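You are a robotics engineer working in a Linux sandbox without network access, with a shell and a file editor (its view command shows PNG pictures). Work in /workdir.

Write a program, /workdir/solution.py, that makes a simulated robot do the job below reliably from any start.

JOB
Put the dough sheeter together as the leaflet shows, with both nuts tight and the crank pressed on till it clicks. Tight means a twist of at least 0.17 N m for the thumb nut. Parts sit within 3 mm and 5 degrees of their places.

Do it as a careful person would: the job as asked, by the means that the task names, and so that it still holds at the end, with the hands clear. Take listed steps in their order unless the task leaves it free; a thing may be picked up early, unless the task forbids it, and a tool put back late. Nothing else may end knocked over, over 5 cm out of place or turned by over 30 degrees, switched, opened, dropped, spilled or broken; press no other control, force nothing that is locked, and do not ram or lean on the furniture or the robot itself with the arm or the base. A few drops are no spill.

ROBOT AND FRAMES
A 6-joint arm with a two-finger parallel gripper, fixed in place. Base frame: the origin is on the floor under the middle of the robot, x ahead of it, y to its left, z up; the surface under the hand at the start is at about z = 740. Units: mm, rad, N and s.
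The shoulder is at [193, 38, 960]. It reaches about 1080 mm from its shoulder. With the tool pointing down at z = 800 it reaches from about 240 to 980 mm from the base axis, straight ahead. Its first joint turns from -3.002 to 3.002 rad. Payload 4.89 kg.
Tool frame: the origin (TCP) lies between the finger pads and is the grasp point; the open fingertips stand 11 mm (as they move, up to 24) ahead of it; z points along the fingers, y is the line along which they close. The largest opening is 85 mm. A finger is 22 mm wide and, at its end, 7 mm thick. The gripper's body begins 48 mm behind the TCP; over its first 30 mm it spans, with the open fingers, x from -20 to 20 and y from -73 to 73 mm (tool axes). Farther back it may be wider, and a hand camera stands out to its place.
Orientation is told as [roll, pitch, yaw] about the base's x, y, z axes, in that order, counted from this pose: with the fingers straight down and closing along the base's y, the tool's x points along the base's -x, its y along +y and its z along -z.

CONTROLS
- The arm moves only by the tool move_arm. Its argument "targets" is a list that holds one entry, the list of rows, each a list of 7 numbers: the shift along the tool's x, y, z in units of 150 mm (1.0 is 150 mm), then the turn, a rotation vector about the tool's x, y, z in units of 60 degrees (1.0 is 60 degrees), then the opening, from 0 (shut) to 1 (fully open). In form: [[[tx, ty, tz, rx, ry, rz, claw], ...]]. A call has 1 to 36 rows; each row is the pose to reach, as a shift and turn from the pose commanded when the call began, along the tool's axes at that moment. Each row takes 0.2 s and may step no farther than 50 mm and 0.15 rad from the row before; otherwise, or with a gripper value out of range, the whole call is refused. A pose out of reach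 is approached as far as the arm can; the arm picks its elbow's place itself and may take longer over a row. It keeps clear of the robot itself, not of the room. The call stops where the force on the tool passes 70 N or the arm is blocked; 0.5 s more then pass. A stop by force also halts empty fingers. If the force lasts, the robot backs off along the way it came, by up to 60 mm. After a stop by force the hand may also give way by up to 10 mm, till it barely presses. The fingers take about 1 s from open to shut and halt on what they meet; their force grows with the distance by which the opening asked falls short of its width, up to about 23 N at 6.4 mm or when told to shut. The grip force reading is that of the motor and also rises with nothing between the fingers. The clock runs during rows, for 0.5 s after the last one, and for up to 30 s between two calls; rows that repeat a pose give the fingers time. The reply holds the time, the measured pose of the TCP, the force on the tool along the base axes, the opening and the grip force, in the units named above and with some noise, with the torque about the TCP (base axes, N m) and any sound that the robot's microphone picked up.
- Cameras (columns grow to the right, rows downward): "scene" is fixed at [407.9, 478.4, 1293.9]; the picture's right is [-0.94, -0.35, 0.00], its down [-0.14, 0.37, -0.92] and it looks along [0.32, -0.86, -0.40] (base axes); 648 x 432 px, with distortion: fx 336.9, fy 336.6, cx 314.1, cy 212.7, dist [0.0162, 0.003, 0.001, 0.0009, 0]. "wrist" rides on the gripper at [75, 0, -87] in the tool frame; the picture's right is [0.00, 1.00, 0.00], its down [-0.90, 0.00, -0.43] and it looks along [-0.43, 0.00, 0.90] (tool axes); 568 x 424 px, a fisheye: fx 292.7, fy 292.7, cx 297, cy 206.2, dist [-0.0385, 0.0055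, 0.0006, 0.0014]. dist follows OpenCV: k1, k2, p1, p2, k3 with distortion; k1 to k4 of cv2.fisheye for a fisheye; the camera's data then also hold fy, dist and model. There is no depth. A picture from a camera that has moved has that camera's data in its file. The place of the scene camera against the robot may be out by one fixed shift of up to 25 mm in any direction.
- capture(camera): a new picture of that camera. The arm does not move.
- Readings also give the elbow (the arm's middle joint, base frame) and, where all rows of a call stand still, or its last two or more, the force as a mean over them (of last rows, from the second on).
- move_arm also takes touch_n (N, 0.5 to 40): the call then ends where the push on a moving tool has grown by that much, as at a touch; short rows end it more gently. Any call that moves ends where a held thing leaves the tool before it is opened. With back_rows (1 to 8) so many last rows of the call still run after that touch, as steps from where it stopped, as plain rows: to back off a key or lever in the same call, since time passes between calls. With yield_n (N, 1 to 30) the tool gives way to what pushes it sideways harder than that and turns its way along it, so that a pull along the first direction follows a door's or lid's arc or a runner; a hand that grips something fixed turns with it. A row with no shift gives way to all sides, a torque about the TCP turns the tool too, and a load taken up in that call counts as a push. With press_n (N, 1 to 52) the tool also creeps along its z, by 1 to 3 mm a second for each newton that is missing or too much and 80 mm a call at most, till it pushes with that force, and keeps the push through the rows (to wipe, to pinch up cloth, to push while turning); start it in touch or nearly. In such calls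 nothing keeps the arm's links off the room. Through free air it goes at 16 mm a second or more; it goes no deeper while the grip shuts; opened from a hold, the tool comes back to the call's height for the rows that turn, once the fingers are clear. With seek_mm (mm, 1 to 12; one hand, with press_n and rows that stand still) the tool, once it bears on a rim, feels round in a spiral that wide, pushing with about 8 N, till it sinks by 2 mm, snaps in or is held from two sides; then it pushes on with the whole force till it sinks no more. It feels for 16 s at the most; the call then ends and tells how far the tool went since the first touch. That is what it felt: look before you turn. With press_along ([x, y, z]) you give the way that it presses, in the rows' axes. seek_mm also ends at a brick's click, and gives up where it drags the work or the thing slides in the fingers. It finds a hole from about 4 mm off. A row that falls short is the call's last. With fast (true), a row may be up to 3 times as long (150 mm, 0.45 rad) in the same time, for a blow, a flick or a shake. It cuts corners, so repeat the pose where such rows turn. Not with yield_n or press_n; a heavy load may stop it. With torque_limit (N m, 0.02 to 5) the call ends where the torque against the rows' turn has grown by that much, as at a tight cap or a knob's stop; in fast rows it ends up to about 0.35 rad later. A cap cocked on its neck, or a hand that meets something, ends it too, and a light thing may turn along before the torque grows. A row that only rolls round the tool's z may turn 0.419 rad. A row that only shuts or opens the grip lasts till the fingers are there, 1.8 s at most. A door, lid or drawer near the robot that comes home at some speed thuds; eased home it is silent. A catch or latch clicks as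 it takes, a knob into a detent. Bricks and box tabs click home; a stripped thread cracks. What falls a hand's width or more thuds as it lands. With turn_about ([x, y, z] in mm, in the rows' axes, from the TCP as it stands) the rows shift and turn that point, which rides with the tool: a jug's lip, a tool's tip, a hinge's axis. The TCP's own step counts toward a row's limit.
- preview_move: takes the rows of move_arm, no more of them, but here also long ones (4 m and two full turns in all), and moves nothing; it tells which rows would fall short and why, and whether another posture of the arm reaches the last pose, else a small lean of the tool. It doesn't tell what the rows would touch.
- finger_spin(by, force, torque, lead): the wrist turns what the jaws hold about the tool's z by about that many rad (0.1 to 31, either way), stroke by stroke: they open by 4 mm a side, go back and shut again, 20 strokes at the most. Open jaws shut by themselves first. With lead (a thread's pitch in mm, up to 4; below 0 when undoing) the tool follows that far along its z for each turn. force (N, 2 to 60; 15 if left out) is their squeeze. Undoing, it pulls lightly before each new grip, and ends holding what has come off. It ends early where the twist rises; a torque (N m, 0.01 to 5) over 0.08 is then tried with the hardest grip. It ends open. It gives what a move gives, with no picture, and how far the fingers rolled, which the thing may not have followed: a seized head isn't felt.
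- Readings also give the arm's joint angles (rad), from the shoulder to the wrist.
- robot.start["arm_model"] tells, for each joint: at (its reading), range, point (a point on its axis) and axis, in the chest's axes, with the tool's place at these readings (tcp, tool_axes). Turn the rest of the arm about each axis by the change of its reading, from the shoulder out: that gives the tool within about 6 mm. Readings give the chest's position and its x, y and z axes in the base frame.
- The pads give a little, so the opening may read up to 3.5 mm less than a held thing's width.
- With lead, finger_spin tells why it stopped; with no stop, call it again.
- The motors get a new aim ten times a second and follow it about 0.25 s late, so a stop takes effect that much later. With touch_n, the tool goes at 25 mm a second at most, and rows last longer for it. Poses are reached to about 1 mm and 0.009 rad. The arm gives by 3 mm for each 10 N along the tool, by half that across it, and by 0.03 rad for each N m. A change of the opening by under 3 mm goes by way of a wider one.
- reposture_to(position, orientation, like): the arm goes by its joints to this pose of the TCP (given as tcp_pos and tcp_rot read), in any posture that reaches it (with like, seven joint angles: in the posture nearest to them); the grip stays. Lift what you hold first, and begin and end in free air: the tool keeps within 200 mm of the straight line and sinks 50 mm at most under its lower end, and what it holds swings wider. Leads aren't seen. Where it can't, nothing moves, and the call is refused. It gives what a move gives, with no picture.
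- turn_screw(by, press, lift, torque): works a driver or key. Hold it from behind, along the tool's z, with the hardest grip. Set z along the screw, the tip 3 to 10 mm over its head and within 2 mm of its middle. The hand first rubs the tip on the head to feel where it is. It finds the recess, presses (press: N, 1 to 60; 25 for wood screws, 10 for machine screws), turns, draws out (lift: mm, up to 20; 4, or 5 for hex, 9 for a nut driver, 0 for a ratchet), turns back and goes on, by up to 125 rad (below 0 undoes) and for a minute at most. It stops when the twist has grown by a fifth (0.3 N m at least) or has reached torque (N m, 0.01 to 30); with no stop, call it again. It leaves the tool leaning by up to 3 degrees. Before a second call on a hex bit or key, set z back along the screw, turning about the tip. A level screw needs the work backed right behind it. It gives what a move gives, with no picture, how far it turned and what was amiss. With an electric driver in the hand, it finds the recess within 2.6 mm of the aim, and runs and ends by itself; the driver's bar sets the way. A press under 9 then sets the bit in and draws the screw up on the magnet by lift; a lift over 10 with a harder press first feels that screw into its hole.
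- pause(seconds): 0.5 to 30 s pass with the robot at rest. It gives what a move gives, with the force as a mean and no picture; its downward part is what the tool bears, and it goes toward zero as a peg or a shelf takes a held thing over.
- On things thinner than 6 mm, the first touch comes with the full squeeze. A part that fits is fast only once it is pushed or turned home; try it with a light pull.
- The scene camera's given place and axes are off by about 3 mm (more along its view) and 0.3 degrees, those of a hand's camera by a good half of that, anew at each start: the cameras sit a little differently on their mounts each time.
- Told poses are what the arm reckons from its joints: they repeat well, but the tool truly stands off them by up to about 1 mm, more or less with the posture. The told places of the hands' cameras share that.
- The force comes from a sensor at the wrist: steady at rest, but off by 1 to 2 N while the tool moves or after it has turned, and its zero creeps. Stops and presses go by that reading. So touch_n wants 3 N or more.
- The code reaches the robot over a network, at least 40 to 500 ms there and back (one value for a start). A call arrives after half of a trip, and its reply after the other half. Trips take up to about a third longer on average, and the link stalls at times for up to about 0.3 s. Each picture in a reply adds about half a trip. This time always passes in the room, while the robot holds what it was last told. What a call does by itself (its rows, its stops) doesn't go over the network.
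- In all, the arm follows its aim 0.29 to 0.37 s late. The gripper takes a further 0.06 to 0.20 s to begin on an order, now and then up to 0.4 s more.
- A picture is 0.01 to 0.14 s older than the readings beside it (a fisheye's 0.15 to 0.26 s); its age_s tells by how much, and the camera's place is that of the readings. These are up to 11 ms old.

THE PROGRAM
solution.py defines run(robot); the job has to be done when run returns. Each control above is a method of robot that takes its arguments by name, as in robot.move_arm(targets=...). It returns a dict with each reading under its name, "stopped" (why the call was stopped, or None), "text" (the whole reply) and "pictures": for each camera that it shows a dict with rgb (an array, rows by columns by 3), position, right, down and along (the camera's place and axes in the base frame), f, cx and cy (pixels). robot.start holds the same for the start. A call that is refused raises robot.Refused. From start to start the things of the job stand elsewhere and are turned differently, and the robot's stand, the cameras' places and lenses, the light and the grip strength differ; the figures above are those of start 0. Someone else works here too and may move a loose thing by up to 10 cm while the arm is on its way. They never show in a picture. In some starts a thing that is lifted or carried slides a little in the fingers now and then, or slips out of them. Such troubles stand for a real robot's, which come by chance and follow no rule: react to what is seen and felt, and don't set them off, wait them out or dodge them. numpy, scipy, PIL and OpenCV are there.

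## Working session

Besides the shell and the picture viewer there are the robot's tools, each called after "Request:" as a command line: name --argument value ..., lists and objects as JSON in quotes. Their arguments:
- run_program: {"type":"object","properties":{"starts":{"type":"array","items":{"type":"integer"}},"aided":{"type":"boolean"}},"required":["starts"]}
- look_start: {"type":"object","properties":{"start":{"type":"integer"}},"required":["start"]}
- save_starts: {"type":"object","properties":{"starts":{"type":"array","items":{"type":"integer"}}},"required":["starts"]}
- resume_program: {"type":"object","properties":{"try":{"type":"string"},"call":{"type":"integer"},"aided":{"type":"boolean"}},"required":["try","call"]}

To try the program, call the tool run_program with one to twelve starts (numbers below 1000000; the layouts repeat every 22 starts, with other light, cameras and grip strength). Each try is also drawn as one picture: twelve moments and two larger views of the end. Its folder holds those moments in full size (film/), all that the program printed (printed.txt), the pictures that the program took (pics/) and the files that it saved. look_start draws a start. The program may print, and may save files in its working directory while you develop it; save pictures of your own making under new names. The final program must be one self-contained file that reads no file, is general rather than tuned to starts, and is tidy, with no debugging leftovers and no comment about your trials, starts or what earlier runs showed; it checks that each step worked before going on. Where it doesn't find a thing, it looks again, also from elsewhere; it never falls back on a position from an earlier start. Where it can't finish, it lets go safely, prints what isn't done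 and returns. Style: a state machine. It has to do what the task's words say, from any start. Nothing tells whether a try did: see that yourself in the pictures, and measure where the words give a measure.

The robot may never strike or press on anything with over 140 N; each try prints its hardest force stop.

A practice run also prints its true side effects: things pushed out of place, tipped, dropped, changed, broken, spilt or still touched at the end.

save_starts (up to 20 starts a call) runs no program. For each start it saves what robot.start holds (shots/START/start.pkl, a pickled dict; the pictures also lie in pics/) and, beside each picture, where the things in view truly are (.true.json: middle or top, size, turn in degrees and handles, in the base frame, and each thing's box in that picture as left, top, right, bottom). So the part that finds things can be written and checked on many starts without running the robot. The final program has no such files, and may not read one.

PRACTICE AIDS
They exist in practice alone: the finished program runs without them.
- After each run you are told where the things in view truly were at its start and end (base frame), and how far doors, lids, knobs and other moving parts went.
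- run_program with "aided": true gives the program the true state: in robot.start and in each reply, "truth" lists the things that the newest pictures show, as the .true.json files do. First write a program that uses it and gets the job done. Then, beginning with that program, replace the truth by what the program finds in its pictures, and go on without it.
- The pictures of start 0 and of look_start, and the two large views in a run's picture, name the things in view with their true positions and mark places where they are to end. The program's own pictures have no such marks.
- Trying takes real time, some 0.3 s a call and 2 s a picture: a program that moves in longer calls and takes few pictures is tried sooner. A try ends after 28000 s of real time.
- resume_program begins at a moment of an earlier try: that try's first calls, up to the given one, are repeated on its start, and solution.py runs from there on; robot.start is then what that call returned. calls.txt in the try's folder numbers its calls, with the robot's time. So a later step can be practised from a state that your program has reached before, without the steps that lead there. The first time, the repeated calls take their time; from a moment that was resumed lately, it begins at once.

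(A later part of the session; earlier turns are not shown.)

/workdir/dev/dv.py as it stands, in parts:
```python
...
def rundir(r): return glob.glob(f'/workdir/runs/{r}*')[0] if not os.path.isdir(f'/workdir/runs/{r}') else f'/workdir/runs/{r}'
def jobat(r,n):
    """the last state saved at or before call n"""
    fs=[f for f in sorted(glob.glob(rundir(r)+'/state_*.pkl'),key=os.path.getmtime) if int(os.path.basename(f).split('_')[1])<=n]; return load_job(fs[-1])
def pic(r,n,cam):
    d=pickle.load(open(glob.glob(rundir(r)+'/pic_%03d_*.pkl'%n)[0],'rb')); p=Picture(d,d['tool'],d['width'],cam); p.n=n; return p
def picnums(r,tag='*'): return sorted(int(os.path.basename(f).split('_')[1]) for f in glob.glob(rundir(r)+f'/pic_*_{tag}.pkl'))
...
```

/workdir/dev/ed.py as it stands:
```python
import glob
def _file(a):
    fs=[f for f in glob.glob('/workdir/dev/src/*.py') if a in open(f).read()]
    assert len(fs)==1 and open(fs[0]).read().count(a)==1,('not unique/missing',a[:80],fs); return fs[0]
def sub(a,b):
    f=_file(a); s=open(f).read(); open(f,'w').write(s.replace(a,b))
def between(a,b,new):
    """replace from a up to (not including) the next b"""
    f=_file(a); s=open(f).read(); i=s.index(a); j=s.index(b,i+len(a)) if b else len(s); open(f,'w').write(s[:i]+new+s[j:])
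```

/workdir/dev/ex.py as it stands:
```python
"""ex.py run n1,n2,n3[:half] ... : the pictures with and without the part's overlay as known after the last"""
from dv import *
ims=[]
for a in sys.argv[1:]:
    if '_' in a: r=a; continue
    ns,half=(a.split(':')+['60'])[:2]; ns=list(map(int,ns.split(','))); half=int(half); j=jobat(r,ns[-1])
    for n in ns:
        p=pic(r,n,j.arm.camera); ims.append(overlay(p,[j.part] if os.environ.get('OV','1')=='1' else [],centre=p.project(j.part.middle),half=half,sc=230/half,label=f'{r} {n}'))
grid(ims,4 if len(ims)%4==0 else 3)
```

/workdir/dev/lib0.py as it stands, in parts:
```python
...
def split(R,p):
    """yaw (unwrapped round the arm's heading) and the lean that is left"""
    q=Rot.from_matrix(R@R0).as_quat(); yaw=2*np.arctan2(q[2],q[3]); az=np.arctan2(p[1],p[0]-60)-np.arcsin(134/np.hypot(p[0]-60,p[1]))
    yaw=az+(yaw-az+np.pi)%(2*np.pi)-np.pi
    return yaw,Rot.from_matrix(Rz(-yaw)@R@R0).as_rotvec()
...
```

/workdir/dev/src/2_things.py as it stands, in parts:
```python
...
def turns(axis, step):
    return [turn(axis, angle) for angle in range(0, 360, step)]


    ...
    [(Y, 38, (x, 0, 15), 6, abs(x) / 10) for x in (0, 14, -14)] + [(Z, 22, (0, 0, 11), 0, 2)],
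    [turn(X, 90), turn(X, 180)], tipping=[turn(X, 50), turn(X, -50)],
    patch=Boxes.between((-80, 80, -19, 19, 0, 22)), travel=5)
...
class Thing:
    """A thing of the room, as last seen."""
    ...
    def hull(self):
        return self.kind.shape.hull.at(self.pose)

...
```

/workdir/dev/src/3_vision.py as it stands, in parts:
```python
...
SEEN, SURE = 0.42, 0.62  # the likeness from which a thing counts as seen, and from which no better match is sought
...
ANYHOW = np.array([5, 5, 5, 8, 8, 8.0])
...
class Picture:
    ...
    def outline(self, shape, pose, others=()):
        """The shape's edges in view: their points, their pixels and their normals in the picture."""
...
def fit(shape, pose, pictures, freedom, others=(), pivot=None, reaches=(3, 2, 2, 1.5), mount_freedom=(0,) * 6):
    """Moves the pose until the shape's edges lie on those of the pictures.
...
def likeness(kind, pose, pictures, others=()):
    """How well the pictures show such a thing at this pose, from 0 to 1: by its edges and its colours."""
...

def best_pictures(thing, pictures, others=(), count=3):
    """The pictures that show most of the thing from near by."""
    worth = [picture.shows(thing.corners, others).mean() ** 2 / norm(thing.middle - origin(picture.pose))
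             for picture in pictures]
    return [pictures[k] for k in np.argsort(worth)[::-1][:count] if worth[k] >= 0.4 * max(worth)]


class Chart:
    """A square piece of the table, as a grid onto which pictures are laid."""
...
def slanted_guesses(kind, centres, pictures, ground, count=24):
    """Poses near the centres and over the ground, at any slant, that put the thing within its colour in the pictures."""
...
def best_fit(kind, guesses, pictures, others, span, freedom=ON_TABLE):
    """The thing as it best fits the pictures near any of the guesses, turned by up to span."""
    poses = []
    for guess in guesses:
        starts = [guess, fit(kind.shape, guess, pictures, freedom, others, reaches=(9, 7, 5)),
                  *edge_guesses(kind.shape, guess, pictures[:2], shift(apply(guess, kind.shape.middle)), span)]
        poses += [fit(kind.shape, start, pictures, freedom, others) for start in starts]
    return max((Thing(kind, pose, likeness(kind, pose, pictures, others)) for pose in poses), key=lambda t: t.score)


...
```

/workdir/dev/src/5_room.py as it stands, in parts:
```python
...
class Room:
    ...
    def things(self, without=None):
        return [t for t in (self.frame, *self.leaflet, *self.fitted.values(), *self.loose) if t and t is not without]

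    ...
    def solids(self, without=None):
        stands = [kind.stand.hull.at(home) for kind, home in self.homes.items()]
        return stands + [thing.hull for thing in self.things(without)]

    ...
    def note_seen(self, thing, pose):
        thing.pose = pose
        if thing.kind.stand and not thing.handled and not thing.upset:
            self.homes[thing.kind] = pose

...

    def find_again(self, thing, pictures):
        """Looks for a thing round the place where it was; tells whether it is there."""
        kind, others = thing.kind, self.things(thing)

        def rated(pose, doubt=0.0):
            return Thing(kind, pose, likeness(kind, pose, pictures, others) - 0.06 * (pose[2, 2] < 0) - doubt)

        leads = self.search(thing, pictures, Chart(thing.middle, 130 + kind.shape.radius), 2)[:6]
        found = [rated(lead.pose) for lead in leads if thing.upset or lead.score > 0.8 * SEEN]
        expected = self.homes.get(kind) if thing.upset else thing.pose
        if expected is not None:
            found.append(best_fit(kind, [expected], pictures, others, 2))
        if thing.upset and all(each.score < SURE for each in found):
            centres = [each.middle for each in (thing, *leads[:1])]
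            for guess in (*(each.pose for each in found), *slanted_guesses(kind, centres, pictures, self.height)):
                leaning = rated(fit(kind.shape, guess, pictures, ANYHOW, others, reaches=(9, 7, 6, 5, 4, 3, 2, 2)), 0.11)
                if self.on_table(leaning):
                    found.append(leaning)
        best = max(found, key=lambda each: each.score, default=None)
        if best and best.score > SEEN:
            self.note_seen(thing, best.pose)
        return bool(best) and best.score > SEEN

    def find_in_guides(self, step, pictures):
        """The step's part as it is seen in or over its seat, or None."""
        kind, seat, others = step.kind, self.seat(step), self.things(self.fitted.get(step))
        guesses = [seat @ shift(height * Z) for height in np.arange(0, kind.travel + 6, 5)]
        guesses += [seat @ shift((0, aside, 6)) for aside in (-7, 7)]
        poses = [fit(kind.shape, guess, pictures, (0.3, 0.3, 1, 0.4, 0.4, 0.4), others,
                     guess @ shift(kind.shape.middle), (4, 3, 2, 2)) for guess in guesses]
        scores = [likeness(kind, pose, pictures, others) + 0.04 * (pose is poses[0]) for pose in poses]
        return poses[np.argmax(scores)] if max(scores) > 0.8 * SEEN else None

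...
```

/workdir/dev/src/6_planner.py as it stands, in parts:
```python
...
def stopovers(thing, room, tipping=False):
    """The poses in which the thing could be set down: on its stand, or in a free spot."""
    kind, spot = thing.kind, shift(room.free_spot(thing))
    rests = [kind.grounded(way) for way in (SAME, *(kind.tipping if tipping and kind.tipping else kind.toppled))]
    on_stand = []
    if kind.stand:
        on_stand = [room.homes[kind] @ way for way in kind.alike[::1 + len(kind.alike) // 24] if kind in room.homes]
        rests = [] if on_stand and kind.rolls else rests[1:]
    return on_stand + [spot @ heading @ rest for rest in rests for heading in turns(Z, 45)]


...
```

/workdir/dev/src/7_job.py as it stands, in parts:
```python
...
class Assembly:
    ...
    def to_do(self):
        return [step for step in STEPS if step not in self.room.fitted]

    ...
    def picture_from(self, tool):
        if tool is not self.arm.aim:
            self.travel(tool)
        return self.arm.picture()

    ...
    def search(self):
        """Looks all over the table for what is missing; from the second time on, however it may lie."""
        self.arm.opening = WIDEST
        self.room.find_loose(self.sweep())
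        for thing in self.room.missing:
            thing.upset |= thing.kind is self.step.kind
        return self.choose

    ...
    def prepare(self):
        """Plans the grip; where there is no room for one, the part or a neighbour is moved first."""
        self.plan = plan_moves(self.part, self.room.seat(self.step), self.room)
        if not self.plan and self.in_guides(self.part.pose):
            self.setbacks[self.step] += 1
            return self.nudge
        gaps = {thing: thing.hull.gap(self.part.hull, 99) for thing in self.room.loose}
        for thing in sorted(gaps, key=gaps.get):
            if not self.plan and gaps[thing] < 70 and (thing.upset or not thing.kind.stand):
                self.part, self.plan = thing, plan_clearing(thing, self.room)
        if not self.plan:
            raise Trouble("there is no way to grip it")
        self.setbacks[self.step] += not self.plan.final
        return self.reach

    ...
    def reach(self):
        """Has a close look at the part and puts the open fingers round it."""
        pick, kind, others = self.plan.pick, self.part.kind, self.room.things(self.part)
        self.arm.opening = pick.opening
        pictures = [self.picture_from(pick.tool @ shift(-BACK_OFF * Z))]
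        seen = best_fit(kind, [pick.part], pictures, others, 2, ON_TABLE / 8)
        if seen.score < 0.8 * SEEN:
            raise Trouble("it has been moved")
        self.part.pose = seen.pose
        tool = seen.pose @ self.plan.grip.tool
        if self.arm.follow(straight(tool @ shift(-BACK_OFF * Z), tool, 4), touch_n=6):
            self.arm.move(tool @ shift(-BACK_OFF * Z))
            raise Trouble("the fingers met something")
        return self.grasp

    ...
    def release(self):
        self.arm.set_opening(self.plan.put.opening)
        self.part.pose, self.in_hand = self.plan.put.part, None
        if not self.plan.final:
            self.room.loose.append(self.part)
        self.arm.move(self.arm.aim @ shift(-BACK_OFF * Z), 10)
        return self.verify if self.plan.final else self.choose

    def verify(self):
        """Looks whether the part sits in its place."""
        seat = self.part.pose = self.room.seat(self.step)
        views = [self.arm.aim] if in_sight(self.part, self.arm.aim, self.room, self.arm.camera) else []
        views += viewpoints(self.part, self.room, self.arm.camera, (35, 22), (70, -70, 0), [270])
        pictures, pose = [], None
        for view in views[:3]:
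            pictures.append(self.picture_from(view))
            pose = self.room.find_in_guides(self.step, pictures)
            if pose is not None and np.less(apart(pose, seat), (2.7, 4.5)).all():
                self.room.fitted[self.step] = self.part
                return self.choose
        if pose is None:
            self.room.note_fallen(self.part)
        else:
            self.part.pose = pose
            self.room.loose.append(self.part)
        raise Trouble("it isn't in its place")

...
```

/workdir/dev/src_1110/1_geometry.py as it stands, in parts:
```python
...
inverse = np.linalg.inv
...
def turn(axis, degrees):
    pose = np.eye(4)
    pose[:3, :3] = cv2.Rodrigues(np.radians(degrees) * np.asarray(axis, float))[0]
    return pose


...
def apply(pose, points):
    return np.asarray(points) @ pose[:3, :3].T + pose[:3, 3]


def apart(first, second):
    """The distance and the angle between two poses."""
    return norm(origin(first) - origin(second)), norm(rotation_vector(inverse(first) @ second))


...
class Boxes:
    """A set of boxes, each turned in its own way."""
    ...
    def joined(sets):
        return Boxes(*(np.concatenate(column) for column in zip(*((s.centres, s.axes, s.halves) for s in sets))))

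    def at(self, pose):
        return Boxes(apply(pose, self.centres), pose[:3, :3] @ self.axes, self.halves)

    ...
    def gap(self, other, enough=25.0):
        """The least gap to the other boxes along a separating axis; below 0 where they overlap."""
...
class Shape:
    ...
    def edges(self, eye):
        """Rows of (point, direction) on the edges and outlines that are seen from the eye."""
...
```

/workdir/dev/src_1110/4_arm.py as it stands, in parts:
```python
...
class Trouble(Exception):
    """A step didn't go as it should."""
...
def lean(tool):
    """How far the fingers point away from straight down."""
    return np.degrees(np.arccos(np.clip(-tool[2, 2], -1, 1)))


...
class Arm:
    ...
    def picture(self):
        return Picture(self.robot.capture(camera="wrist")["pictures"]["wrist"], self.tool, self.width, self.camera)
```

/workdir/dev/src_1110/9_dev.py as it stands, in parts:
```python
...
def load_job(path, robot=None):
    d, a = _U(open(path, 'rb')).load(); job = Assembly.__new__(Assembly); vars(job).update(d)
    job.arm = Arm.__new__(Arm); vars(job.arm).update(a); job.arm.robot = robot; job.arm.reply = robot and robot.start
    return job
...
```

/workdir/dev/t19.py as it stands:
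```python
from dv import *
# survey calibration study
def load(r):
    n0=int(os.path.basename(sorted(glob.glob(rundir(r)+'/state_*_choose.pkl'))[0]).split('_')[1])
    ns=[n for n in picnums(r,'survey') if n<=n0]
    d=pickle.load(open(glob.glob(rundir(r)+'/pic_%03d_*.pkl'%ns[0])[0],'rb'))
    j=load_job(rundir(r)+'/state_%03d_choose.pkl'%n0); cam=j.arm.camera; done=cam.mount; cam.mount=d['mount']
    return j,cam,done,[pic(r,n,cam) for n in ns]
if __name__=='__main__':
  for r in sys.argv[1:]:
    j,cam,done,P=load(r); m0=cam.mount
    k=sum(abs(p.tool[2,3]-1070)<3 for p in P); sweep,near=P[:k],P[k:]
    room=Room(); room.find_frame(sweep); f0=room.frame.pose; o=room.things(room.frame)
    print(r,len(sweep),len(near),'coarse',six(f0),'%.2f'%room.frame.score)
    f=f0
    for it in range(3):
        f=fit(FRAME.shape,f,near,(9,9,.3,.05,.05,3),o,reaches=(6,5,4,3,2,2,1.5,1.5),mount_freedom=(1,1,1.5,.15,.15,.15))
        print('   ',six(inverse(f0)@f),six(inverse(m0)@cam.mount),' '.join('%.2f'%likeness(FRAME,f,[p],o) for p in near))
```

```bash
cd /workdir/runs; grep -v 'likeness rated\|look_at_hand\|still_there' 024_start52/log.txt | cut -c1-190 | tail -92; grep -v 'likeness rated' 025_start53/log.txt | cut -c1-150 | sed -n 1,40p
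```

```text
    #215 t645 move_a3  p[233.1  67.1  45.5] F[-0.1 -0.   0.7] M[ 0.01 -0.06  0.02] w24.0 g31  
    #216 t646 move_a5  p[232.9  66.7  65.9] F[0.1 0.5 0.1] M[-0.03  0.   -0.01] w24.0 g32  
CARRY [left top block] call 216 cpu 20
    #217 t652 move_a22  p[360.7 -51.3  54.8] F[-0.1  0.4 -1.3] M[ 0.18 -0.21  0.09] w24.0 g32  
SET_DOWN [left top block] call 217 cpu 20
    #218 t656 move_a17 {'touch_n': 3} p[360.6 -51.2  37.6] F[-0.4 -0.6  0.4] M[ 0.01 -0.04 -0.  ] w24.0 g32 row 15: touch 
RELEASE [left top block] call 218 cpu 20
    #219 t658 move_a3  p[360.6 -51.2  37.7] F[ 0.1 -0.1  0.6] M[-0.07  0.04 -0.  ] w40.4 g0  
    #220 t660 move_a6  p[337.8 -73.6  69.5] F[ 0.1  0.1 -0.5] M[-0.   -0.03  0.01] w40.4 g0  
CHOOSE [left top block] call 220 cpu 20
LOCATE [left top block] call 220 cpu 20
    #221 t664 move_a14  p[384.  -26.1 224.5] F[-0.4 -0.4  0.3] M[-0.04 -0.01 -0.11] w85.2 g0  
PREPARE [left top block] call 222 cpu 20
REACH [left top block] call 222 cpu 25
    #223 t674 move_a14  p[332.5 -79.4  68.4] F[-0.1 -0.2  0.3] M[-0.03  0.01  0.03] w40.0 g0  
      fit reach ( 0.03  0.00 -0.68 |-0.00  0.34  0.00) 
      likeness reach top block 0.71
    #225 t678 move_a12 {'touch_n': 6} p[355.4 -56.5  37. ] F[ 0.1 -0.1 -0.1] M[0.02 0.01 0.02] w40.0 g0  
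GRASP [left top block] call 225 cpu 26
    #226 t680 move_a3  p[355.2 -55.8  37. ] F[ 0.2 -0.5 -0.1] M[ 0.06 -0.01  0.02] w24.0 g32  
    #227 t682 move_a5  p[355.5 -56.3  57. ] F[ 0.1 -0.1 -0.7] M[ 0.04 -0.01  0.  ] w24.0 g31  
CARRY [left top block] call 227 cpu 26
    #228 t689 move_a30  p[358.3 -31.5  48.1] F[-2.   1.1  0.1] M[-0.21 -0.15  0.02] w24.0 g32  
SET_DOWN [left top block] call 228 cpu 26
    #229 t693 move_a17 {'touch_n': 3} p[358.4 -31.2  28.6] F[-0.2 -0.1  0.5] M[0.03 0.01 0.03] w24.0 g31 row 17: touch 
RELEASE [left top block] call 229 cpu 26
    #230 t695 move_a3  p[358.5 -31.3  28.6] F[ 0.3 -0.  -0.1] M[-0.01  0.05 -0.02] w40.4 g0  
    #231 t697 move_a6  p[335.7  -9.4  60.4] F[ 0.1 -0.1 -0.4] M[-0.01 -0.01 -0.01] w40.4 g0  
CHOOSE [left top block] call 231 cpu 26
LOCATE [left top block] call 231 cpu 26
    #232 t702 move_a21  p[383.4 -25.3 214.2] F[ 1.8 -1.8  0.3] M[ 0.3   0.31 -0.1 ] w84.8 g0  
PREPARE [left top block] call 233 cpu 26
REACH [left top block] call 233 cpu 27
    #234 t710 move_a19  p[369.4 -42.9  81.2] F[ 1.1 -0.2  0.2] M[0.09 0.18 0.04] w40.4 g0  
      fit reach (-0.08  0.27  0.00 | 0.00  0.00 -0.26) 
      likeness reach top block 0.76
    #236 t713 move_a12 {'touch_n': 6} p[369.1 -42.6  36. ] F[-0.  -0.3 -0.3] M[ 0.04 -0.02  0.01] w40.4 g0  
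GRASP [left top block] call 236 cpu 27
    #237 t715 move_a3  p[369.1 -42.6  36.3] F[ 0.1 -0.1 -0.2] M[-0.03  0.   -0.  ] w24.0 g32  
    #238 t717 move_a5  p[369.5 -42.6  56.2] F[ 0.4 -0.1 -1.3] M[ 0.01  0.05 -0.02] w24.0 g32  
CARRY [left top block] call 238 cpu 27
    #239 t723 move_a24  p[-99.5  -0.7 200.1] F[ 0.6 -0.4 -0.3] M[ 0.04  0.07 -0.07] w24.0 g32  
ALIGN [left top block] call 239 cpu 27
      fit align frame (-0.19  0.31 -0.01 |-0.00 -0.00  0.01)
INSERT [left top block] call 240 cpu 28
    #241 t725 move_a2  p[-99.2   0.7 190.2] F[ 0.1 -0.6 -0.3] M[ 0.06  0.03 -0.06] w24.0 g32  
    #242 t728 move_a11 {'touch_n': 5} p[-99.3   0.8 171.3] F[-0.1 -0.2  0.3] M[ 0.01 -0.04  0.02] w24.0 g32  
RELEASE [left top block] call 242 cpu 28
    #243 t730 move_a3  p[-99.3   0.8 171.3] F[ 0.1 -0.3  0.2] M[ 0.02 -0.02  0.02] w33.6 g0  
    #244 t732 move_a6  p[-99.3   0.6 216.4] F[ 0.   0.  -0.1] M[ 0.   -0.01 -0.02] w33.6 g0  
VERIFY [left top block] call 244 cpu 28
      guides left top block ('( 0.59  0.29  5.59 |-0.13  0.08 -0.04)', '0.65')
    #246 t736 move_a16  p[-55.2 -16.3 304.9] F[ 0.6  1.3 -0.9] M[-0.11  0.08  0.17] w33.6 g0  
      guides left top block ('( 0.63  0.49  4.98 |-0.45  0.08 -0.18)', '0.66')
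    #248 t743 move_a25  p[-144.7  -15.5  305.2] F[ 0.6 -0.8  0.2] M[0.13 0.02 0.04] w33.6 g0  
      guides left top block ('( 0.60  0.55  4.93 |-0.67  0.09 -0.07)', '0.65')
TROUBLE it isn't in its place
RECOVER [left top block] call 249 cpu 29
CHOOSE [left top block] call 249 cpu 29
LOCATE [left top block] call 249 cpu 29
    #250 t749 move_a16  p[-98.2  24.1 343.2] F[-0.3 -0.4  0.3] M[ 0.04 -0.08 -0.01] w85.2 g0  
PREPARE [left top block] call 251 cpu 29
NUDGE [left top block] call 251 cpu 29
    #252 t754 move_a10  p[-97.4   0.6 192.5] F[-0.  -0.1  0.3] M[-0.03 -0.04  0.01] w0.0 g26  
    #253 t759 move_a26 {'touch_n': 4} p[-97.3   1.3 174.9] F[ 0.   0.  -0.3] M[0.02 0.01 0.  ] w0.0 g26 row 23: touch 
    #254 t761 move_a2 {'press_n': 6} p[-99.3   0.1 174.5] F[-0.   1.1  2.4] M[-0.06 -0.04 -0.02] w0.0 g22  
    #255 t763 move_a6  p[-99.4  -0.7 216.8] F[ 0.1  0.  -0.4] M[ 0.04  0.03 -0.03] w0.0 g26  
    #256 t765 move_a3  p[-99.4  -0.6 216.7] F[ 0.2  0.4 -0.6] M[ 0.01  0.04 -0.04] w85.2 g0  
VERIFY [left top block] call 256 cpu 30
      guides left top block ('( 0.86  0.30  5.69 |-0.12  0.22 -0.06)', '0.72')
    #258 t770 move_a16  p[-54.3 -16.3 305.1] F[ 0.3  0.3 -0.9] M[0.08 0.11 0.09] w85.2 g0  
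      guides left top block ('( 0.91  0.44  5.10 |-0.25  0.20 -0.17)', '0.69')
    #260 t777 move_a25  p[-144.  -15.  305.] F[ 0.7 -1.  -0.1] M[0.18 0.07 0.05] w85.2 g0  
      guides left top block ('( 0.90  0.42  5.16 |-0.29  0.22 -0.08)', '0.66')
TROUBLE it isn't in its place
RECOVER [left top block] call 261 cpu 31
CHOOSE [left top block] call 261 cpu 31
LOCATE [left top block] call 261 cpu 31
    #262 t782 move_a16  p[-98.   23.9 343.7] F[-0.3 -0.1 -0. ] M[ 0.05 -0.04 -0.01] w85.2 g0  
PREPARE [left top block] call 263 cpu 31
NUDGE [left top block] call 263 cpu 31
    #264 t787 move_a10  p[-97.4   1.6 192.5] F[-0.1 -0.3 -0.3] M[ 0.09 -0.01 -0.01] w0.0 g26  
    #265 t792 move_a26 {'touch_n': 4} p[-97.1   1.  174.9] F[ 0.5 -0.2  0.3] M[0.01 0.05 0.  ] w0.0 g26 row 22: touch 
    #266 t793 move_a2 {'press_n': 6} p[-99.    0.2 174.3] F[-0.4  0.8  3.1] M[-0.1   0.03 -0.  ] w0.0 g23  
    #267 t795 move_a6  p[-99.   -0.3 216.2] F[-0.5 -0.2 -0.7] M[ 0.02 -0.05 -0.02] w0.0 g26  
    #268 t798 move_a3  p[-99.   -0.3 216.2] F[-0.1  0.   0.2] M[ 0.   -0.01 -0.02] w84.8 g0  
VERIFY [left top block] call 268 cpu 31
      guides left top block ('(-0.05  0.25  1.51 |-0.18 -0.15 -0.08)', '0.62')
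CHOOSE [left top block] call 269 cpu 32
FINISH [left top block] call 269 cpu 32
    #270 t801 move_a5  p[-99.2  -0.1 300.4] F[-0.  -0.1 -0. ] M[ 0.01 -0.01  0.01] w84.8 g0  
END mount ( 0.00 -0.00  0.00 |-0.00 -0.00 -0.00) calls 270 cpu 32 wall 632 left 0 MB 141
EXAMINE [finger guard] call 138 cpu 1
    #139 t427 move_a16  p[172.3 123.6 136.6] F[ 0.2 -0.6 -0.1] M[0.09 0.04 0.02] w84.8 g0  
    #141 t431 move_a16  p[184.4 130.5 136.3] F[ 0.6  0.1 -1. ] M[0.06 0.06 0.01] w84.8 g0  
    #143 t436 move_a16  p[189.2 122.  135.7] F[ 2.1  0.6 -1.7] M[-0.06  0.26  0.03] w84.8 g0  
PREPARE [finger guard] call 144 cpu 9
REACH [finger guard] call 144 cpu 10
    #145 t450 move_a17  p[184.9  97.   72.3] F[ 1.1  0.1 -0.5] M[0.01 0.18 0.  ] w65.9 g0  
      fit reach (-0.03 -0.09 -0.54 | 0.02 -0.20  0.03) 
      likeness reach finger guard 0.54
    #147 t453 move_a12 {'touch_n': 6} p[180.7 105.7  28.7] F[ 0.4  0.1 -0.1] M[-0.02  0.02  0.03] w65.9 g0  
GRASP [finger guard] call 147 cpu 10
    #148 t455 move_a3  p[180.7 106.2  29.2] F[ 0.4 -0.1  0.3] M[-0.01  0.04  0.02] w50.0 g22  
    #149 t457 move_a5  p[180.5 106.1  48.9] F[ 0.4 -0.1 -1.3] M[-0.    0.01  0.  ] w50.0 g22  
CARRY [finger guard] call 149 cpu 10
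    #150 t462 move_a21  p[ 257.4 -153.    41.9] F[ 1.1  0.  -0.3] M[ 0.06  0.05 -0.03] w50.0 g21  
SET_DOWN [finger guard] call 150 cpu 10
    #151 t464 move_a17 {'touch_n': 3} p[ 257.6 -152.7   41.5] F[0.1 0.  0.1] M[ 0.11 -0.04  0.01] w50.0 g21 row 3: touch 
RELEASE [finger guard] call 151 cpu 10
    #152 t465 move_a3  p[ 257.5 -152.8   41.5] F[ 0.3  0.1 -0.6] M[-0.01  0.06  0.03] w65.9 g0  
    #153 t467 move_a6  p[ 256.8 -153.5   86.2] F[-0.  -0.   0.1] M[-0.01  0.01  0.02] w65.9 g0  
CHOOSE [finger guard] call 153 cpu 10
LOCATE [finger guard] call 153 cpu 10
    #154 t472 move_a17  p[ 257.3 -122.4  210.4] F[-1.1 -0.1  1.4] M[ 0.05 -0.12  0.02] w85.3 g0  
      likeness still_there flour pan 0.49
      likeness still_there cap bar 0.77
      likeness still_there top block 0.63
      likeness still_there crank 0.67
PREPARE [finger guard] call 155 cpu 11
REACH [finger guard] call 155 cpu 11
    #156 t479 move_a24  p[ 289.6 -185.2   55.8] F[-2.3  0.3  2.2] M[-0.16 -0.27 -0.12] w65.9 g0  
      fit reach ( 0.06  0.00 -2.95 | 0.00  1.91  0.00) 
      likeness reach finger guard 0.31
TROUBLE it has been moved
RECOVER [finger guard] call 157 cpu 11
CHOOSE [finger guard] call 157 cpu 11
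LOCATE [finger guard] call 157 cpu 11
    #158 t485 move_a24  p[ 257.4 -122.2  210.9] F[-0.9 -1.1  0.6] M[ 0.19 -0.09  0.01] w85.3 g0  
      likeness still_there flour pan 0.46
      likeness still_there cap bar 0.78
      likeness still_there top block 0.63
```

```bash
cd /workdir/dev; export OMP_NUM_THREADS=1 OPENBLAS_NUM_THREADS=1; cat > plans.py <<'E'
from dv import *
r=sys.argv[1]; lo,hi=map(int,(sys.argv[2:]+['0','999'][len(sys.argv)-2:]))
for f in sorted(glob.glob(rundir(r)+'/state_*_reach.pkl')):
    n=int(f.split('_')[-2])
    if not lo<=n<=hi: continue
    j=load_job(f); p=j.plan; F=inverse(j.room.frame.pose)
    print(n,j.part.kind.name,apply(F,j.part.middle).round(),'up',p.pick.part[2,:3],'w',p.grip.width,'lean %.0f>%.0f'%(lean(p.pick.tool),lean(p.put.tool)),'put up',p.put.part[2,:3],apply(F@p.put.part,j.part.kind.shape.middle).round(),p.final)
E
python plans.py 023_start48; python plans.py 024_start52; grep -A1 SET_DOWN ../runs/023_start48/log.txt | grep '#' | cut -c1-150; python ex.py 023_start48 $(python -c "
from dv import *
print(*['%d:150'%n for n in picnums('023_start48','locate')[:6]])") 024_start52 222 233
```

```text
167 take-off table [-417.  144.   38.] up [-0.   -0.24 -0.97] w 4 lean 14>0 put up [ 0.  0. -1.] [-355.   35.   32.] False
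178 take-off table [-355.   35.   32.] up [ 0.  0. -1.] w 4 lean 0>0 put up [ 0.  0. -1.] [-360.   39.   32.] False
189 take-off table [-360.   39.   32.] up [ 0.  0. -1.] w 4 lean 0>0 put up [ 0.  0. -1.] [-360.   39.   32.] False
200 take-off table [-360.   38.   32.] up [ 0.  0. -1.] w 4 lean 0>0 put up [ 0.  0. -1.] [-360.   39.   32.] False
211 take-off table [-360.   39.   32.] up [ 0.  0. -1.] w 4 lean 0>0 put up [ 0.  0. -1.] [-360.   39.   32.] False
222 take-off table [-360.   38.   32.] up [ 0.  0. -1.] w 4 lean 0>0 put up [ 0.  0. -1.] [-360.   39.   32.] False
233 take-off table [-360.   39.   32.] up [ 0.  0. -1.] w 4 lean 0>0 put up [ 0.  0. -1.] [-360.   39.   32.] False
244 take-off table [-359.   39.   32.] up [ 0.  0. -1.] w 4 lean 0>0 put up [ 0.  0. -1.] [-360.   39.   32.] False
255 take-off table [-359.   39.   32.] up [ 0.  0. -1.] w 4 lean 0>0 put up [ 0.  0. -1.] [-360.   39.   32.] False
266 take-off table [-360.   40.   32.] up [ 0.  0. -1.] w 4 lean 0>0 put up [ 0.  0. -1.] [-360.   39.   32.] False
211 top block [223.  61.  29.] up [ 0.34  0.4  -0.85] w 24 lean 28>45 put up [0. 1. 0.] [369. -43.  21.] False
222 top block [368. -43.  21.] up [0. 1. 0.] w 24 lean 45>45 put up [0. 0. 1.] [369. -43.  11.] False
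233 top block [370. -42.  11.] up [0. 0. 1.] w 24 lean 0>0 put up [0. 0. 1.] [-99.  -0. 136.] True
    #174 t599 move_a17 {'touch_n': 3} p[-278.8   20.9   66.1] F[-0.4 -0.2 -0.2] M[ 0.02 -0.08  0.  ] w4.0 g20 row 16: touch 
    #185 t631 move_a16 {'touch_n': 3} p[-283.4   24.8   66.3] F[-0.2 -0.8  0.4] M[ 0.08 -0.01  0.  ] w4.0 g20 row 14: touch 
    #196 t662 move_a16 {'touch_n': 3} p[-283.8   25.2   65.7] F[-0.6 -0.5  0.6] M[ 0.07 -0.1   0.  ] w4.0 g21 row 15: touch 
    #207 t693 move_a16 {'touch_n': 3} p[-284.    24.9   66.2] F[-0.1 -0.3  0.4] M[ 0.04 -0.02  0.  ] w4.0 g21 row 14: touch 
    #218 t724 move_a17 {'touch_n': 3} p[-283.5   25.1   66.5] F[-0.4  0.  -0.3] M[-0.02 -0.11 -0.01] w4.0 g21 row 15: touch 
    #229 t755 move_a16 {'touch_n': 3} p[-283.7   25.3   66. ] F[-0.3  1.3 -0.3] M[-0.12 -0.03 -0.02] w4.0 g21 row 15: touch 
    #240 t787 move_a17 {'touch_n': 3} p[-283.6   25.    66. ] F[-0.6 -0.3 -0.1] M[ 0.02 -0.06 -0.01] w4.0 g21 row 16: touch 
    #251 t818 move_a17 {'touch_n': 3} p[-283.2   25.1   65.8] F[ 0.2 -0.1  0.2] M[0.03 0.03 0.02] w4.0 g20 row 16: touch 
    #262 t848 move_a16 {'touch_n': 3} p[-283.7   25.2   66.3] F[-0.4  0.6 -0. ] M[-0.08 -0.05 -0.02] w4.0 g21 row 15: touch 
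    #273 t879 move_a16 {'touch_n': 3} p[-283.8   24.9   65.8] F[-0.4  0.1  1.1] M[ 0.02 -0.01  0.02] w4.0 g21 row 15: touch 
```

View /workdir/v/m.png

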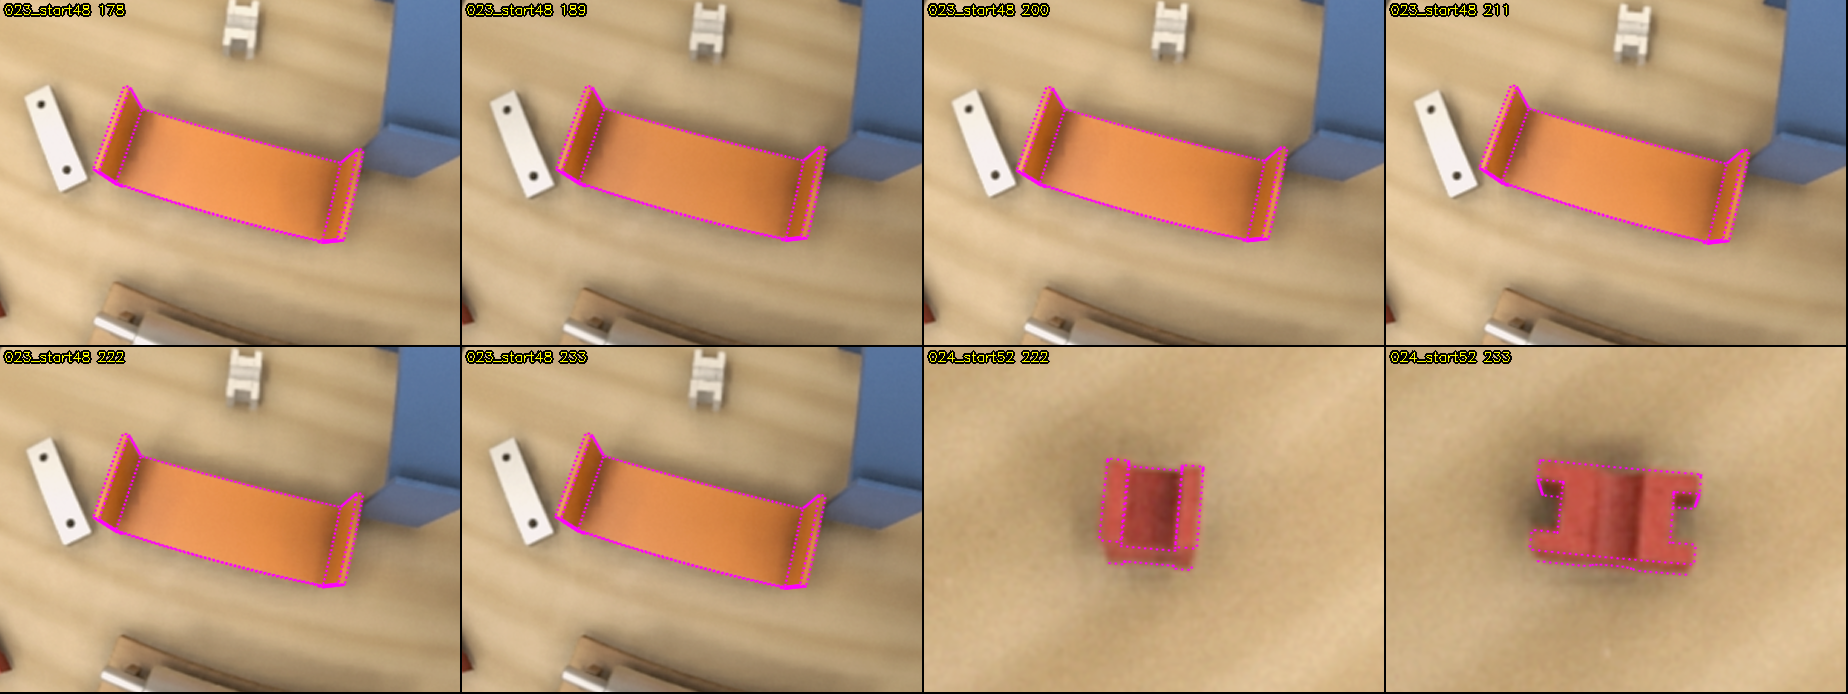

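```bash
cd /workdir/dev; export OMP_NUM_THREADS=1 OPENBLAS_NUM_THREADS=1; cat > e1.py <<'E'
from ed import *
between('''    def find_again(self''','''    def find_in_guides''','''    def find_again(self, thing, pictures):
        """Looks for a thing round the place where it was; tells whether it is there."""
        kind, others = thing.kind, self.things(thing)

        def rated(pose, credit=0.0):
            return Thing(kind, pose, likeness(kind, pose, pictures, others) + credit)

        leads = self.search(thing, pictures, Chart(thing.middle, 130 + kind.shape.radius), 2)[:6]
        found = [rated(lead.pose) for lead in leads if thing.upset or lead.score > 0.8 * SEEN]
        expected = self.homes.get(kind) if thing.upset else thing.pose
        if expected is not None:
            found.append(rated(best_fit(kind, [expected], pictures, others, 2).pose, 0.08 * thing.handled))
        if thing.upset and all(each.score < SURE for each in found):
            centres = [each.middle for each in (thing, *leads[:1])]
            guesses = [*(each.pose for each in found), *slanted_guesses(kind, centres, pictures, self.height)]
            poses = [fit(kind.shape, guess, pictures, ANYHOW, others, reaches=range(9, 1, -1)) for guess in guesses]
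            found += filter(self.on_table, (rated(pose, -0.11) for pose in poses))
        found = [each for each in found if each.score > SEEN]
        if found:
            self.note_seen(thing, max(found, key=lambda each: evidence(each, pictures, others)).pose)
        return bool(found)

''')
sub('''def best_pictures(''','''def evidence(thing, pictures, others):
    """Ranks the ways in which one thing may lie: of two that fit, the one that explains more edges."""
    return thing.score ** 2 * sum(len(picture.outline(thing.kind.shape, thing.pose, others)[0]) for picture in pictures)


def best_pictures(''')
sub("    [turn(X, 90), turn(X, 180)], tipping","    [turn(X, 90)], tipping")
sub("(thing.upset or not thing.kind.stand)","(thing.upset or not (thing.kind.stand or thing.handled))")
sub('''        if not self.plan.final:
            self.room.loose.append(self.part)
''','''        if not self.plan.final:
            self.part.upset = bool(self.part.kind.tipping) and self.part.pose[2, 2] < 0.9
            self.room.loose.append(self.part)
''')
sub('''            raise Trouble("it has been moved")''','''            self.part.upset |= self.setbacks[self.step] > 1
            raise Trouble("it has been moved")''')
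sub('''    return on_stand + [spot @ heading @ rest for rest in rests for heading in turns(Z, 45)]
''','''    poses, solids = [spot @ heading @ rest for rest in rests for heading in turns(Z, 45)], Boxes.joined(room.solids(thing))
    return on_stand + [pose for pose in poses if kind.shape.hull.at(pose).gap(solids) > 8]
''')
between('''        pictures, pose = [], None
''','''                self.room.fitted''','''        pictures, pose, enough = [], None, min(len(views), 2 if self.setbacks[self.step] else 1)
        for view in views[:3]:
            pictures.append(self.picture_from(view))
            pose = self.room.find_in_guides(self.step, pictures)
            if pose is not None and np.less(apart(pose, seat), (2.7, 4.5)).all() and len(pictures) >= enough:
''')
E
python e1.py; cat > t36.py <<'E'
from dv import *
# upset search on single locate / reach pictures of blocks and nuts: is the rest right?
def test(r,ns):
    j=jobat(r,ns[0]); t=j.part; k=t.kind; ps=[pic(r,n,j.arm.camera) for n in ns]; q=t.pose; t.upset=True
    ok=j.room.find_again(t,ps); e=min(apart(q@w,t.pose)[1] for w in k.alike); return ok,e,k.name,t.pose[2,:3]
print(test('024_start52',[233]),test('024_start52',[235]),test('024_start52',[233,235]))
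for r in sys.argv[1:]:
    for n in picnums(r,'locate'):
        if n+2 in picnums(r,'reach') and jobat(r,n).part.kind.shape.radius<90:
            o=test(r,[n,n+2])
            if not o[0] or o[1]>8: print(r,n,o,flush=True)
E
(timeout 570 python t36.py 019_start54 019_start55 018_start33 018_start34 018_start36 018_start37 018_start40 > /tmp/a.txt 2>&1 &  timeout 550 python cases.py > /tmp/b.txt 2>&1; wait); cat /tmp/a.txt; cut -c5-200 /tmp/b.txt | grep -v '\[0. 0. 1.\]'
```

```text
(True, np.float64(180.0), 'top block', array([ 0.,  0., -1.])) (True, np.float64(179.99999999999997), 'top block', array([ 0.,  0., -1.])) (True, np.float64(179.99999999999997), 'top block', array([ 0.,  0., -1.]))
018_start36 227 (True, np.float64(10.017785282215469), 'cap bar', array([0., 0., 1.]))
start35 315 3 crank True 0.46 up [0. 1. 0.] low 0.0 8s
start38 364 2 crank False 0.39 up [0. 1. 0.] low 0.0 1s
start45 209 3 top block True 0.68 up [-1.  0.  0.] low 10.0 6s
start44 93 3 take-off table True 0.72 up [0.06 0.62 0.78] low 0.3 12s
start46 129 3 gap block True 0.61 up [-1.  0.  0.] low 0.0 9s
start48 161 3 take-off table True 0.69 up [-0.   -0.24 -0.97] low 0.4 8s
start48 383 3 finger guard True 0.68 up [-0.    0.92  0.39] low -1.3 9s
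start49 69 3 bed block True 0.61 up [-1.  0.  0.] low 0.0 11s
start50 205 3 take-off table True 0.65 up [0. 1. 0.] low 0.0 5s
start50 295 3 feed table True 0.68 up [0.02 0.99 0.15] low -0.1 15s
start50 546 3 cap bar True 0.59 up [-1.  0.  0.] low 0.0 8s
start50 614 3 cap bar True 0.64 up [-1.  0.  0.] low 0.0 3s
start51 194 1 crank False 0.20 up [ 0. -1.  0.] low 0.0 3s
start52 205 3 top block True 0.75 up [-0.34 -0.4  -0.85] low 7.5 14s
start53 54 3 bed block True 0.64 up [-1.  0.  0.] low 0.0 13s
start53 68 3 bed block True 0.63 up [-1.  0.  0.] low 0.0 12s
start53 138 3 finger guard True 0.65 up [ 0.12 -0.98 -0.15] low 0.2 9s
```

```bash
cd /workdir/dev; export OMP_NUM_THREADS=1 OPENBLAS_NUM_THREADS=1; cat > e1.py <<'E'
from ed import *
sub("self.part.upset = bool(self.part.kind.tipping) and self.part.pose[2, 2] < 0.9","self.part.upset = self.plan.put.part[2, :3] @ self.plan.pick.part[2, :3] < 0.9  # turned over")
sub('''    return max((Thing(kind, pose, likeness(kind, pose, pictures, others)) for pose in poses), key=lambda t: t.score)
''','''    return likeliest([Thing(kind, pose, likeness(kind, pose, pictures, others)) for pose in poses], pictures, others)
''')
between('def evidence(','def best_pictures(','''def likeliest(ways, pictures, others):
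    """Of the ways in which one thing may lie, the one that fits well and explains most edges."""
    return max(ways, key=lambda way: way.score ** 2 * sum(len(picture.outline(way.kind.shape, way.pose, others)[0])
                                                          for picture in pictures))


''')
sub("max(found, key=lambda each: evidence(each, pictures, others)).pose","likeliest(found, pictures, others).pose")
E
python e1.py; cat t23.py | head -30; cat /tmp/all; A=$(cat /tmp/all | tr ' ' '\n' | grep . | head -11); B=$(cat /tmp/all | tr ' ' '\n' | grep . | tail -n +12); (timeout 570 python t23.py $A > /tmp/a.txt 2>&1 &  timeout 570 python t23.py $B > /tmp/b.txt 2>&1; wait); cat /tmp/a.txt /tmp/b.txt | cut -c1-220
```

```text
from dv import *
from t19 import load
for r in sys.argv[1:]:
    j,cam,done,P=load(r); sweep,near=P[:-6],P[-6:]; room=Room(); t=time.time(); room.find_frame(sweep); room.calibrate(near); room.find_loose(P); t=time.time()-t
    T=truth(int(r.split('start')[1])); out=[]
    for th in room.loose:
        same=[x for x in T if x.kind is th.kind]; d=min([norm((x.middle-th.middle)[:2]) for x in same],default=-1)
        o=room.things(th); s=likeness(th.kind,th.pose,best_pictures(th,P,o),o); full=len(same)==sum(s_.kind is th.kind for s_ in STEPS)
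        if (d>3.5 and full) or s<.55: out.append('%s %.2f d%.0f%s r%.0f'%(th.kind.name,s,d,'' if full else '?',bearing(th.middle)[1]))
    print(r[9:],len(sweep),'%.0fs'%t,'leaf',six(inverse(room.frame.pose)@room.leaflet[0].pose)[:16],'missing',[m.kind.name for m in room.missing],'; '.join(out),flush=True)
    _P(open('/tmp/room_%s.pkl'%r,'wb')).dump((room,cam))
import resource; print('peak MB',resource.getrusage(0).ru_maxrss//1024)
016_start0 016_start24 016_start25 016_start26 016_start27 016_start28 017_start29 017_start30 017_start31 017_start32 018_start33 018_start34 018_start35 018_start36 018_start37 018_start38 018_start39 018_start40 018_start41 018_start42 018_start43
0 10 41s leaf (-28.61 178.39   missing [] 
24 8 37s leaf (44.07 198.04  1 missing [] crank 0.43 d-1? r845
25 10 37s leaf (11.60 251.55  1 missing [] 
26 10 41s leaf ( 0.69 264.18  2 missing [] drive roller 0.53 d1 r513
27 8 39s leaf (-32.21 250.40   missing [] 
28 10 30s leaf (-19.44 256.20   missing [] 
29 10 31s leaf (41.89 250.19  2 missing [] 
30 10 33s leaf (-26.17 246.41   missing [] plain roller 0.55 d0 r590
31 4 26s leaf (-24.30 248.31   missing [] 
32 4 34s leaf ( 0.79 264.43  2 missing [] flour pan 0.53 d4 r851; gap block 0.53 d2 r638; gap block 0.49 d1 r942; top block 0.54 d3 r962
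33 10 40s leaf (65.83 249.52  1 missing [] plain roller 0.51 d1 r590
peak MB 314
34 10 41s leaf (92.39 236.07  2 missing [] flour pan 0.53 d1 r715
35 10 40s leaf (25.90 244.51  3 missing [] 
36 12 35s leaf (27.00 266.76  2 missing [] 
37 4 42s leaf (-18.82 225.87   missing [] flour pan 0.54 d0 r829; gap block 0.51 d1 r925
38 14 42s leaf (-60.72 214.37   missing [] 
39 4 30s leaf ( 2.64 241.88  3 missing [] 
40 8 31s leaf (66.52 250.83  2 missing [] 
41 8 33s leaf (-11.30 243.19   missing [] drive roller 0.53 d4 r628; plain roller 0.53 d0 r704
42 8 33s leaf (110.01 216.37   missing [] plain roller 0.54 d1 r677; flour pan 0.49 d1 r871
43 8 33s leaf (-99.22 255.62   missing [] bed block 0.57 d4 r1024; crank 0.52 d-1? r624
peak MB 293
```

```bash
cd /workdir/dev; ls; wc -l src/*.py; cat mk.sh; ls ../runs | tail -20
```

```text
cases.py
crop.py
dv.py
e1.py
ed.py
ex.py
inject.py
lay.py
lib0.py
m1.py
m2.py
m3.py
m4.py
m5.py
m6.py
m7.py
meas.py
mk.sh
mont.py
multi.py
plans.py
sh.py
sheet.py
slides.py
src
src_1110
stats.py
t1.py
t10.py
t11.py
t12.py
t13.py
t14.py
t15.py
t16.py
t17.py
t18.py
t19.py
t2.py
t20.py
t21.py
t22.py
t23.py
t24.py
t25.py
t26.py
t27.py
t28.py
t29.py
t3.py
t30.py
t31.py
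t32.py
t33.py
t34.py
t35.py
t36.py
t4.py
t5.py
t6.py
t7.py
t8.py
t9.py
x1.py
  200 src/1_geometry.py
  263 src/2_things.py
  308 src/3_vision.py
  162 src/4_arm.py
  200 src/5_room.py
  149 src/6_planner.py
  395 src/7_job.py
    3 src/8_run.py
   91 src/9_dev.py
 1771 total
#!/bin/bash
# dev build; extra lines from stdin args
cd /workdir; cat dev/src/[1-9]*.py > solution.py; for a in "$@"; do if [ -f "$a" ]; then cat "$a" >> solution.py; else echo "$a" >> solution.py; fi; done; python -m py_compile solution.py && wc -l solution.py
020_start47
020_start48
020_start49
020_start50
020_start51
020_start52
020_start53
021_start44
021_start46
021_start47
021_start48
021_start49
021_start50
021_start51
021_start52
021_start53
022_start44
023_start48
024_start52
025_start53
```

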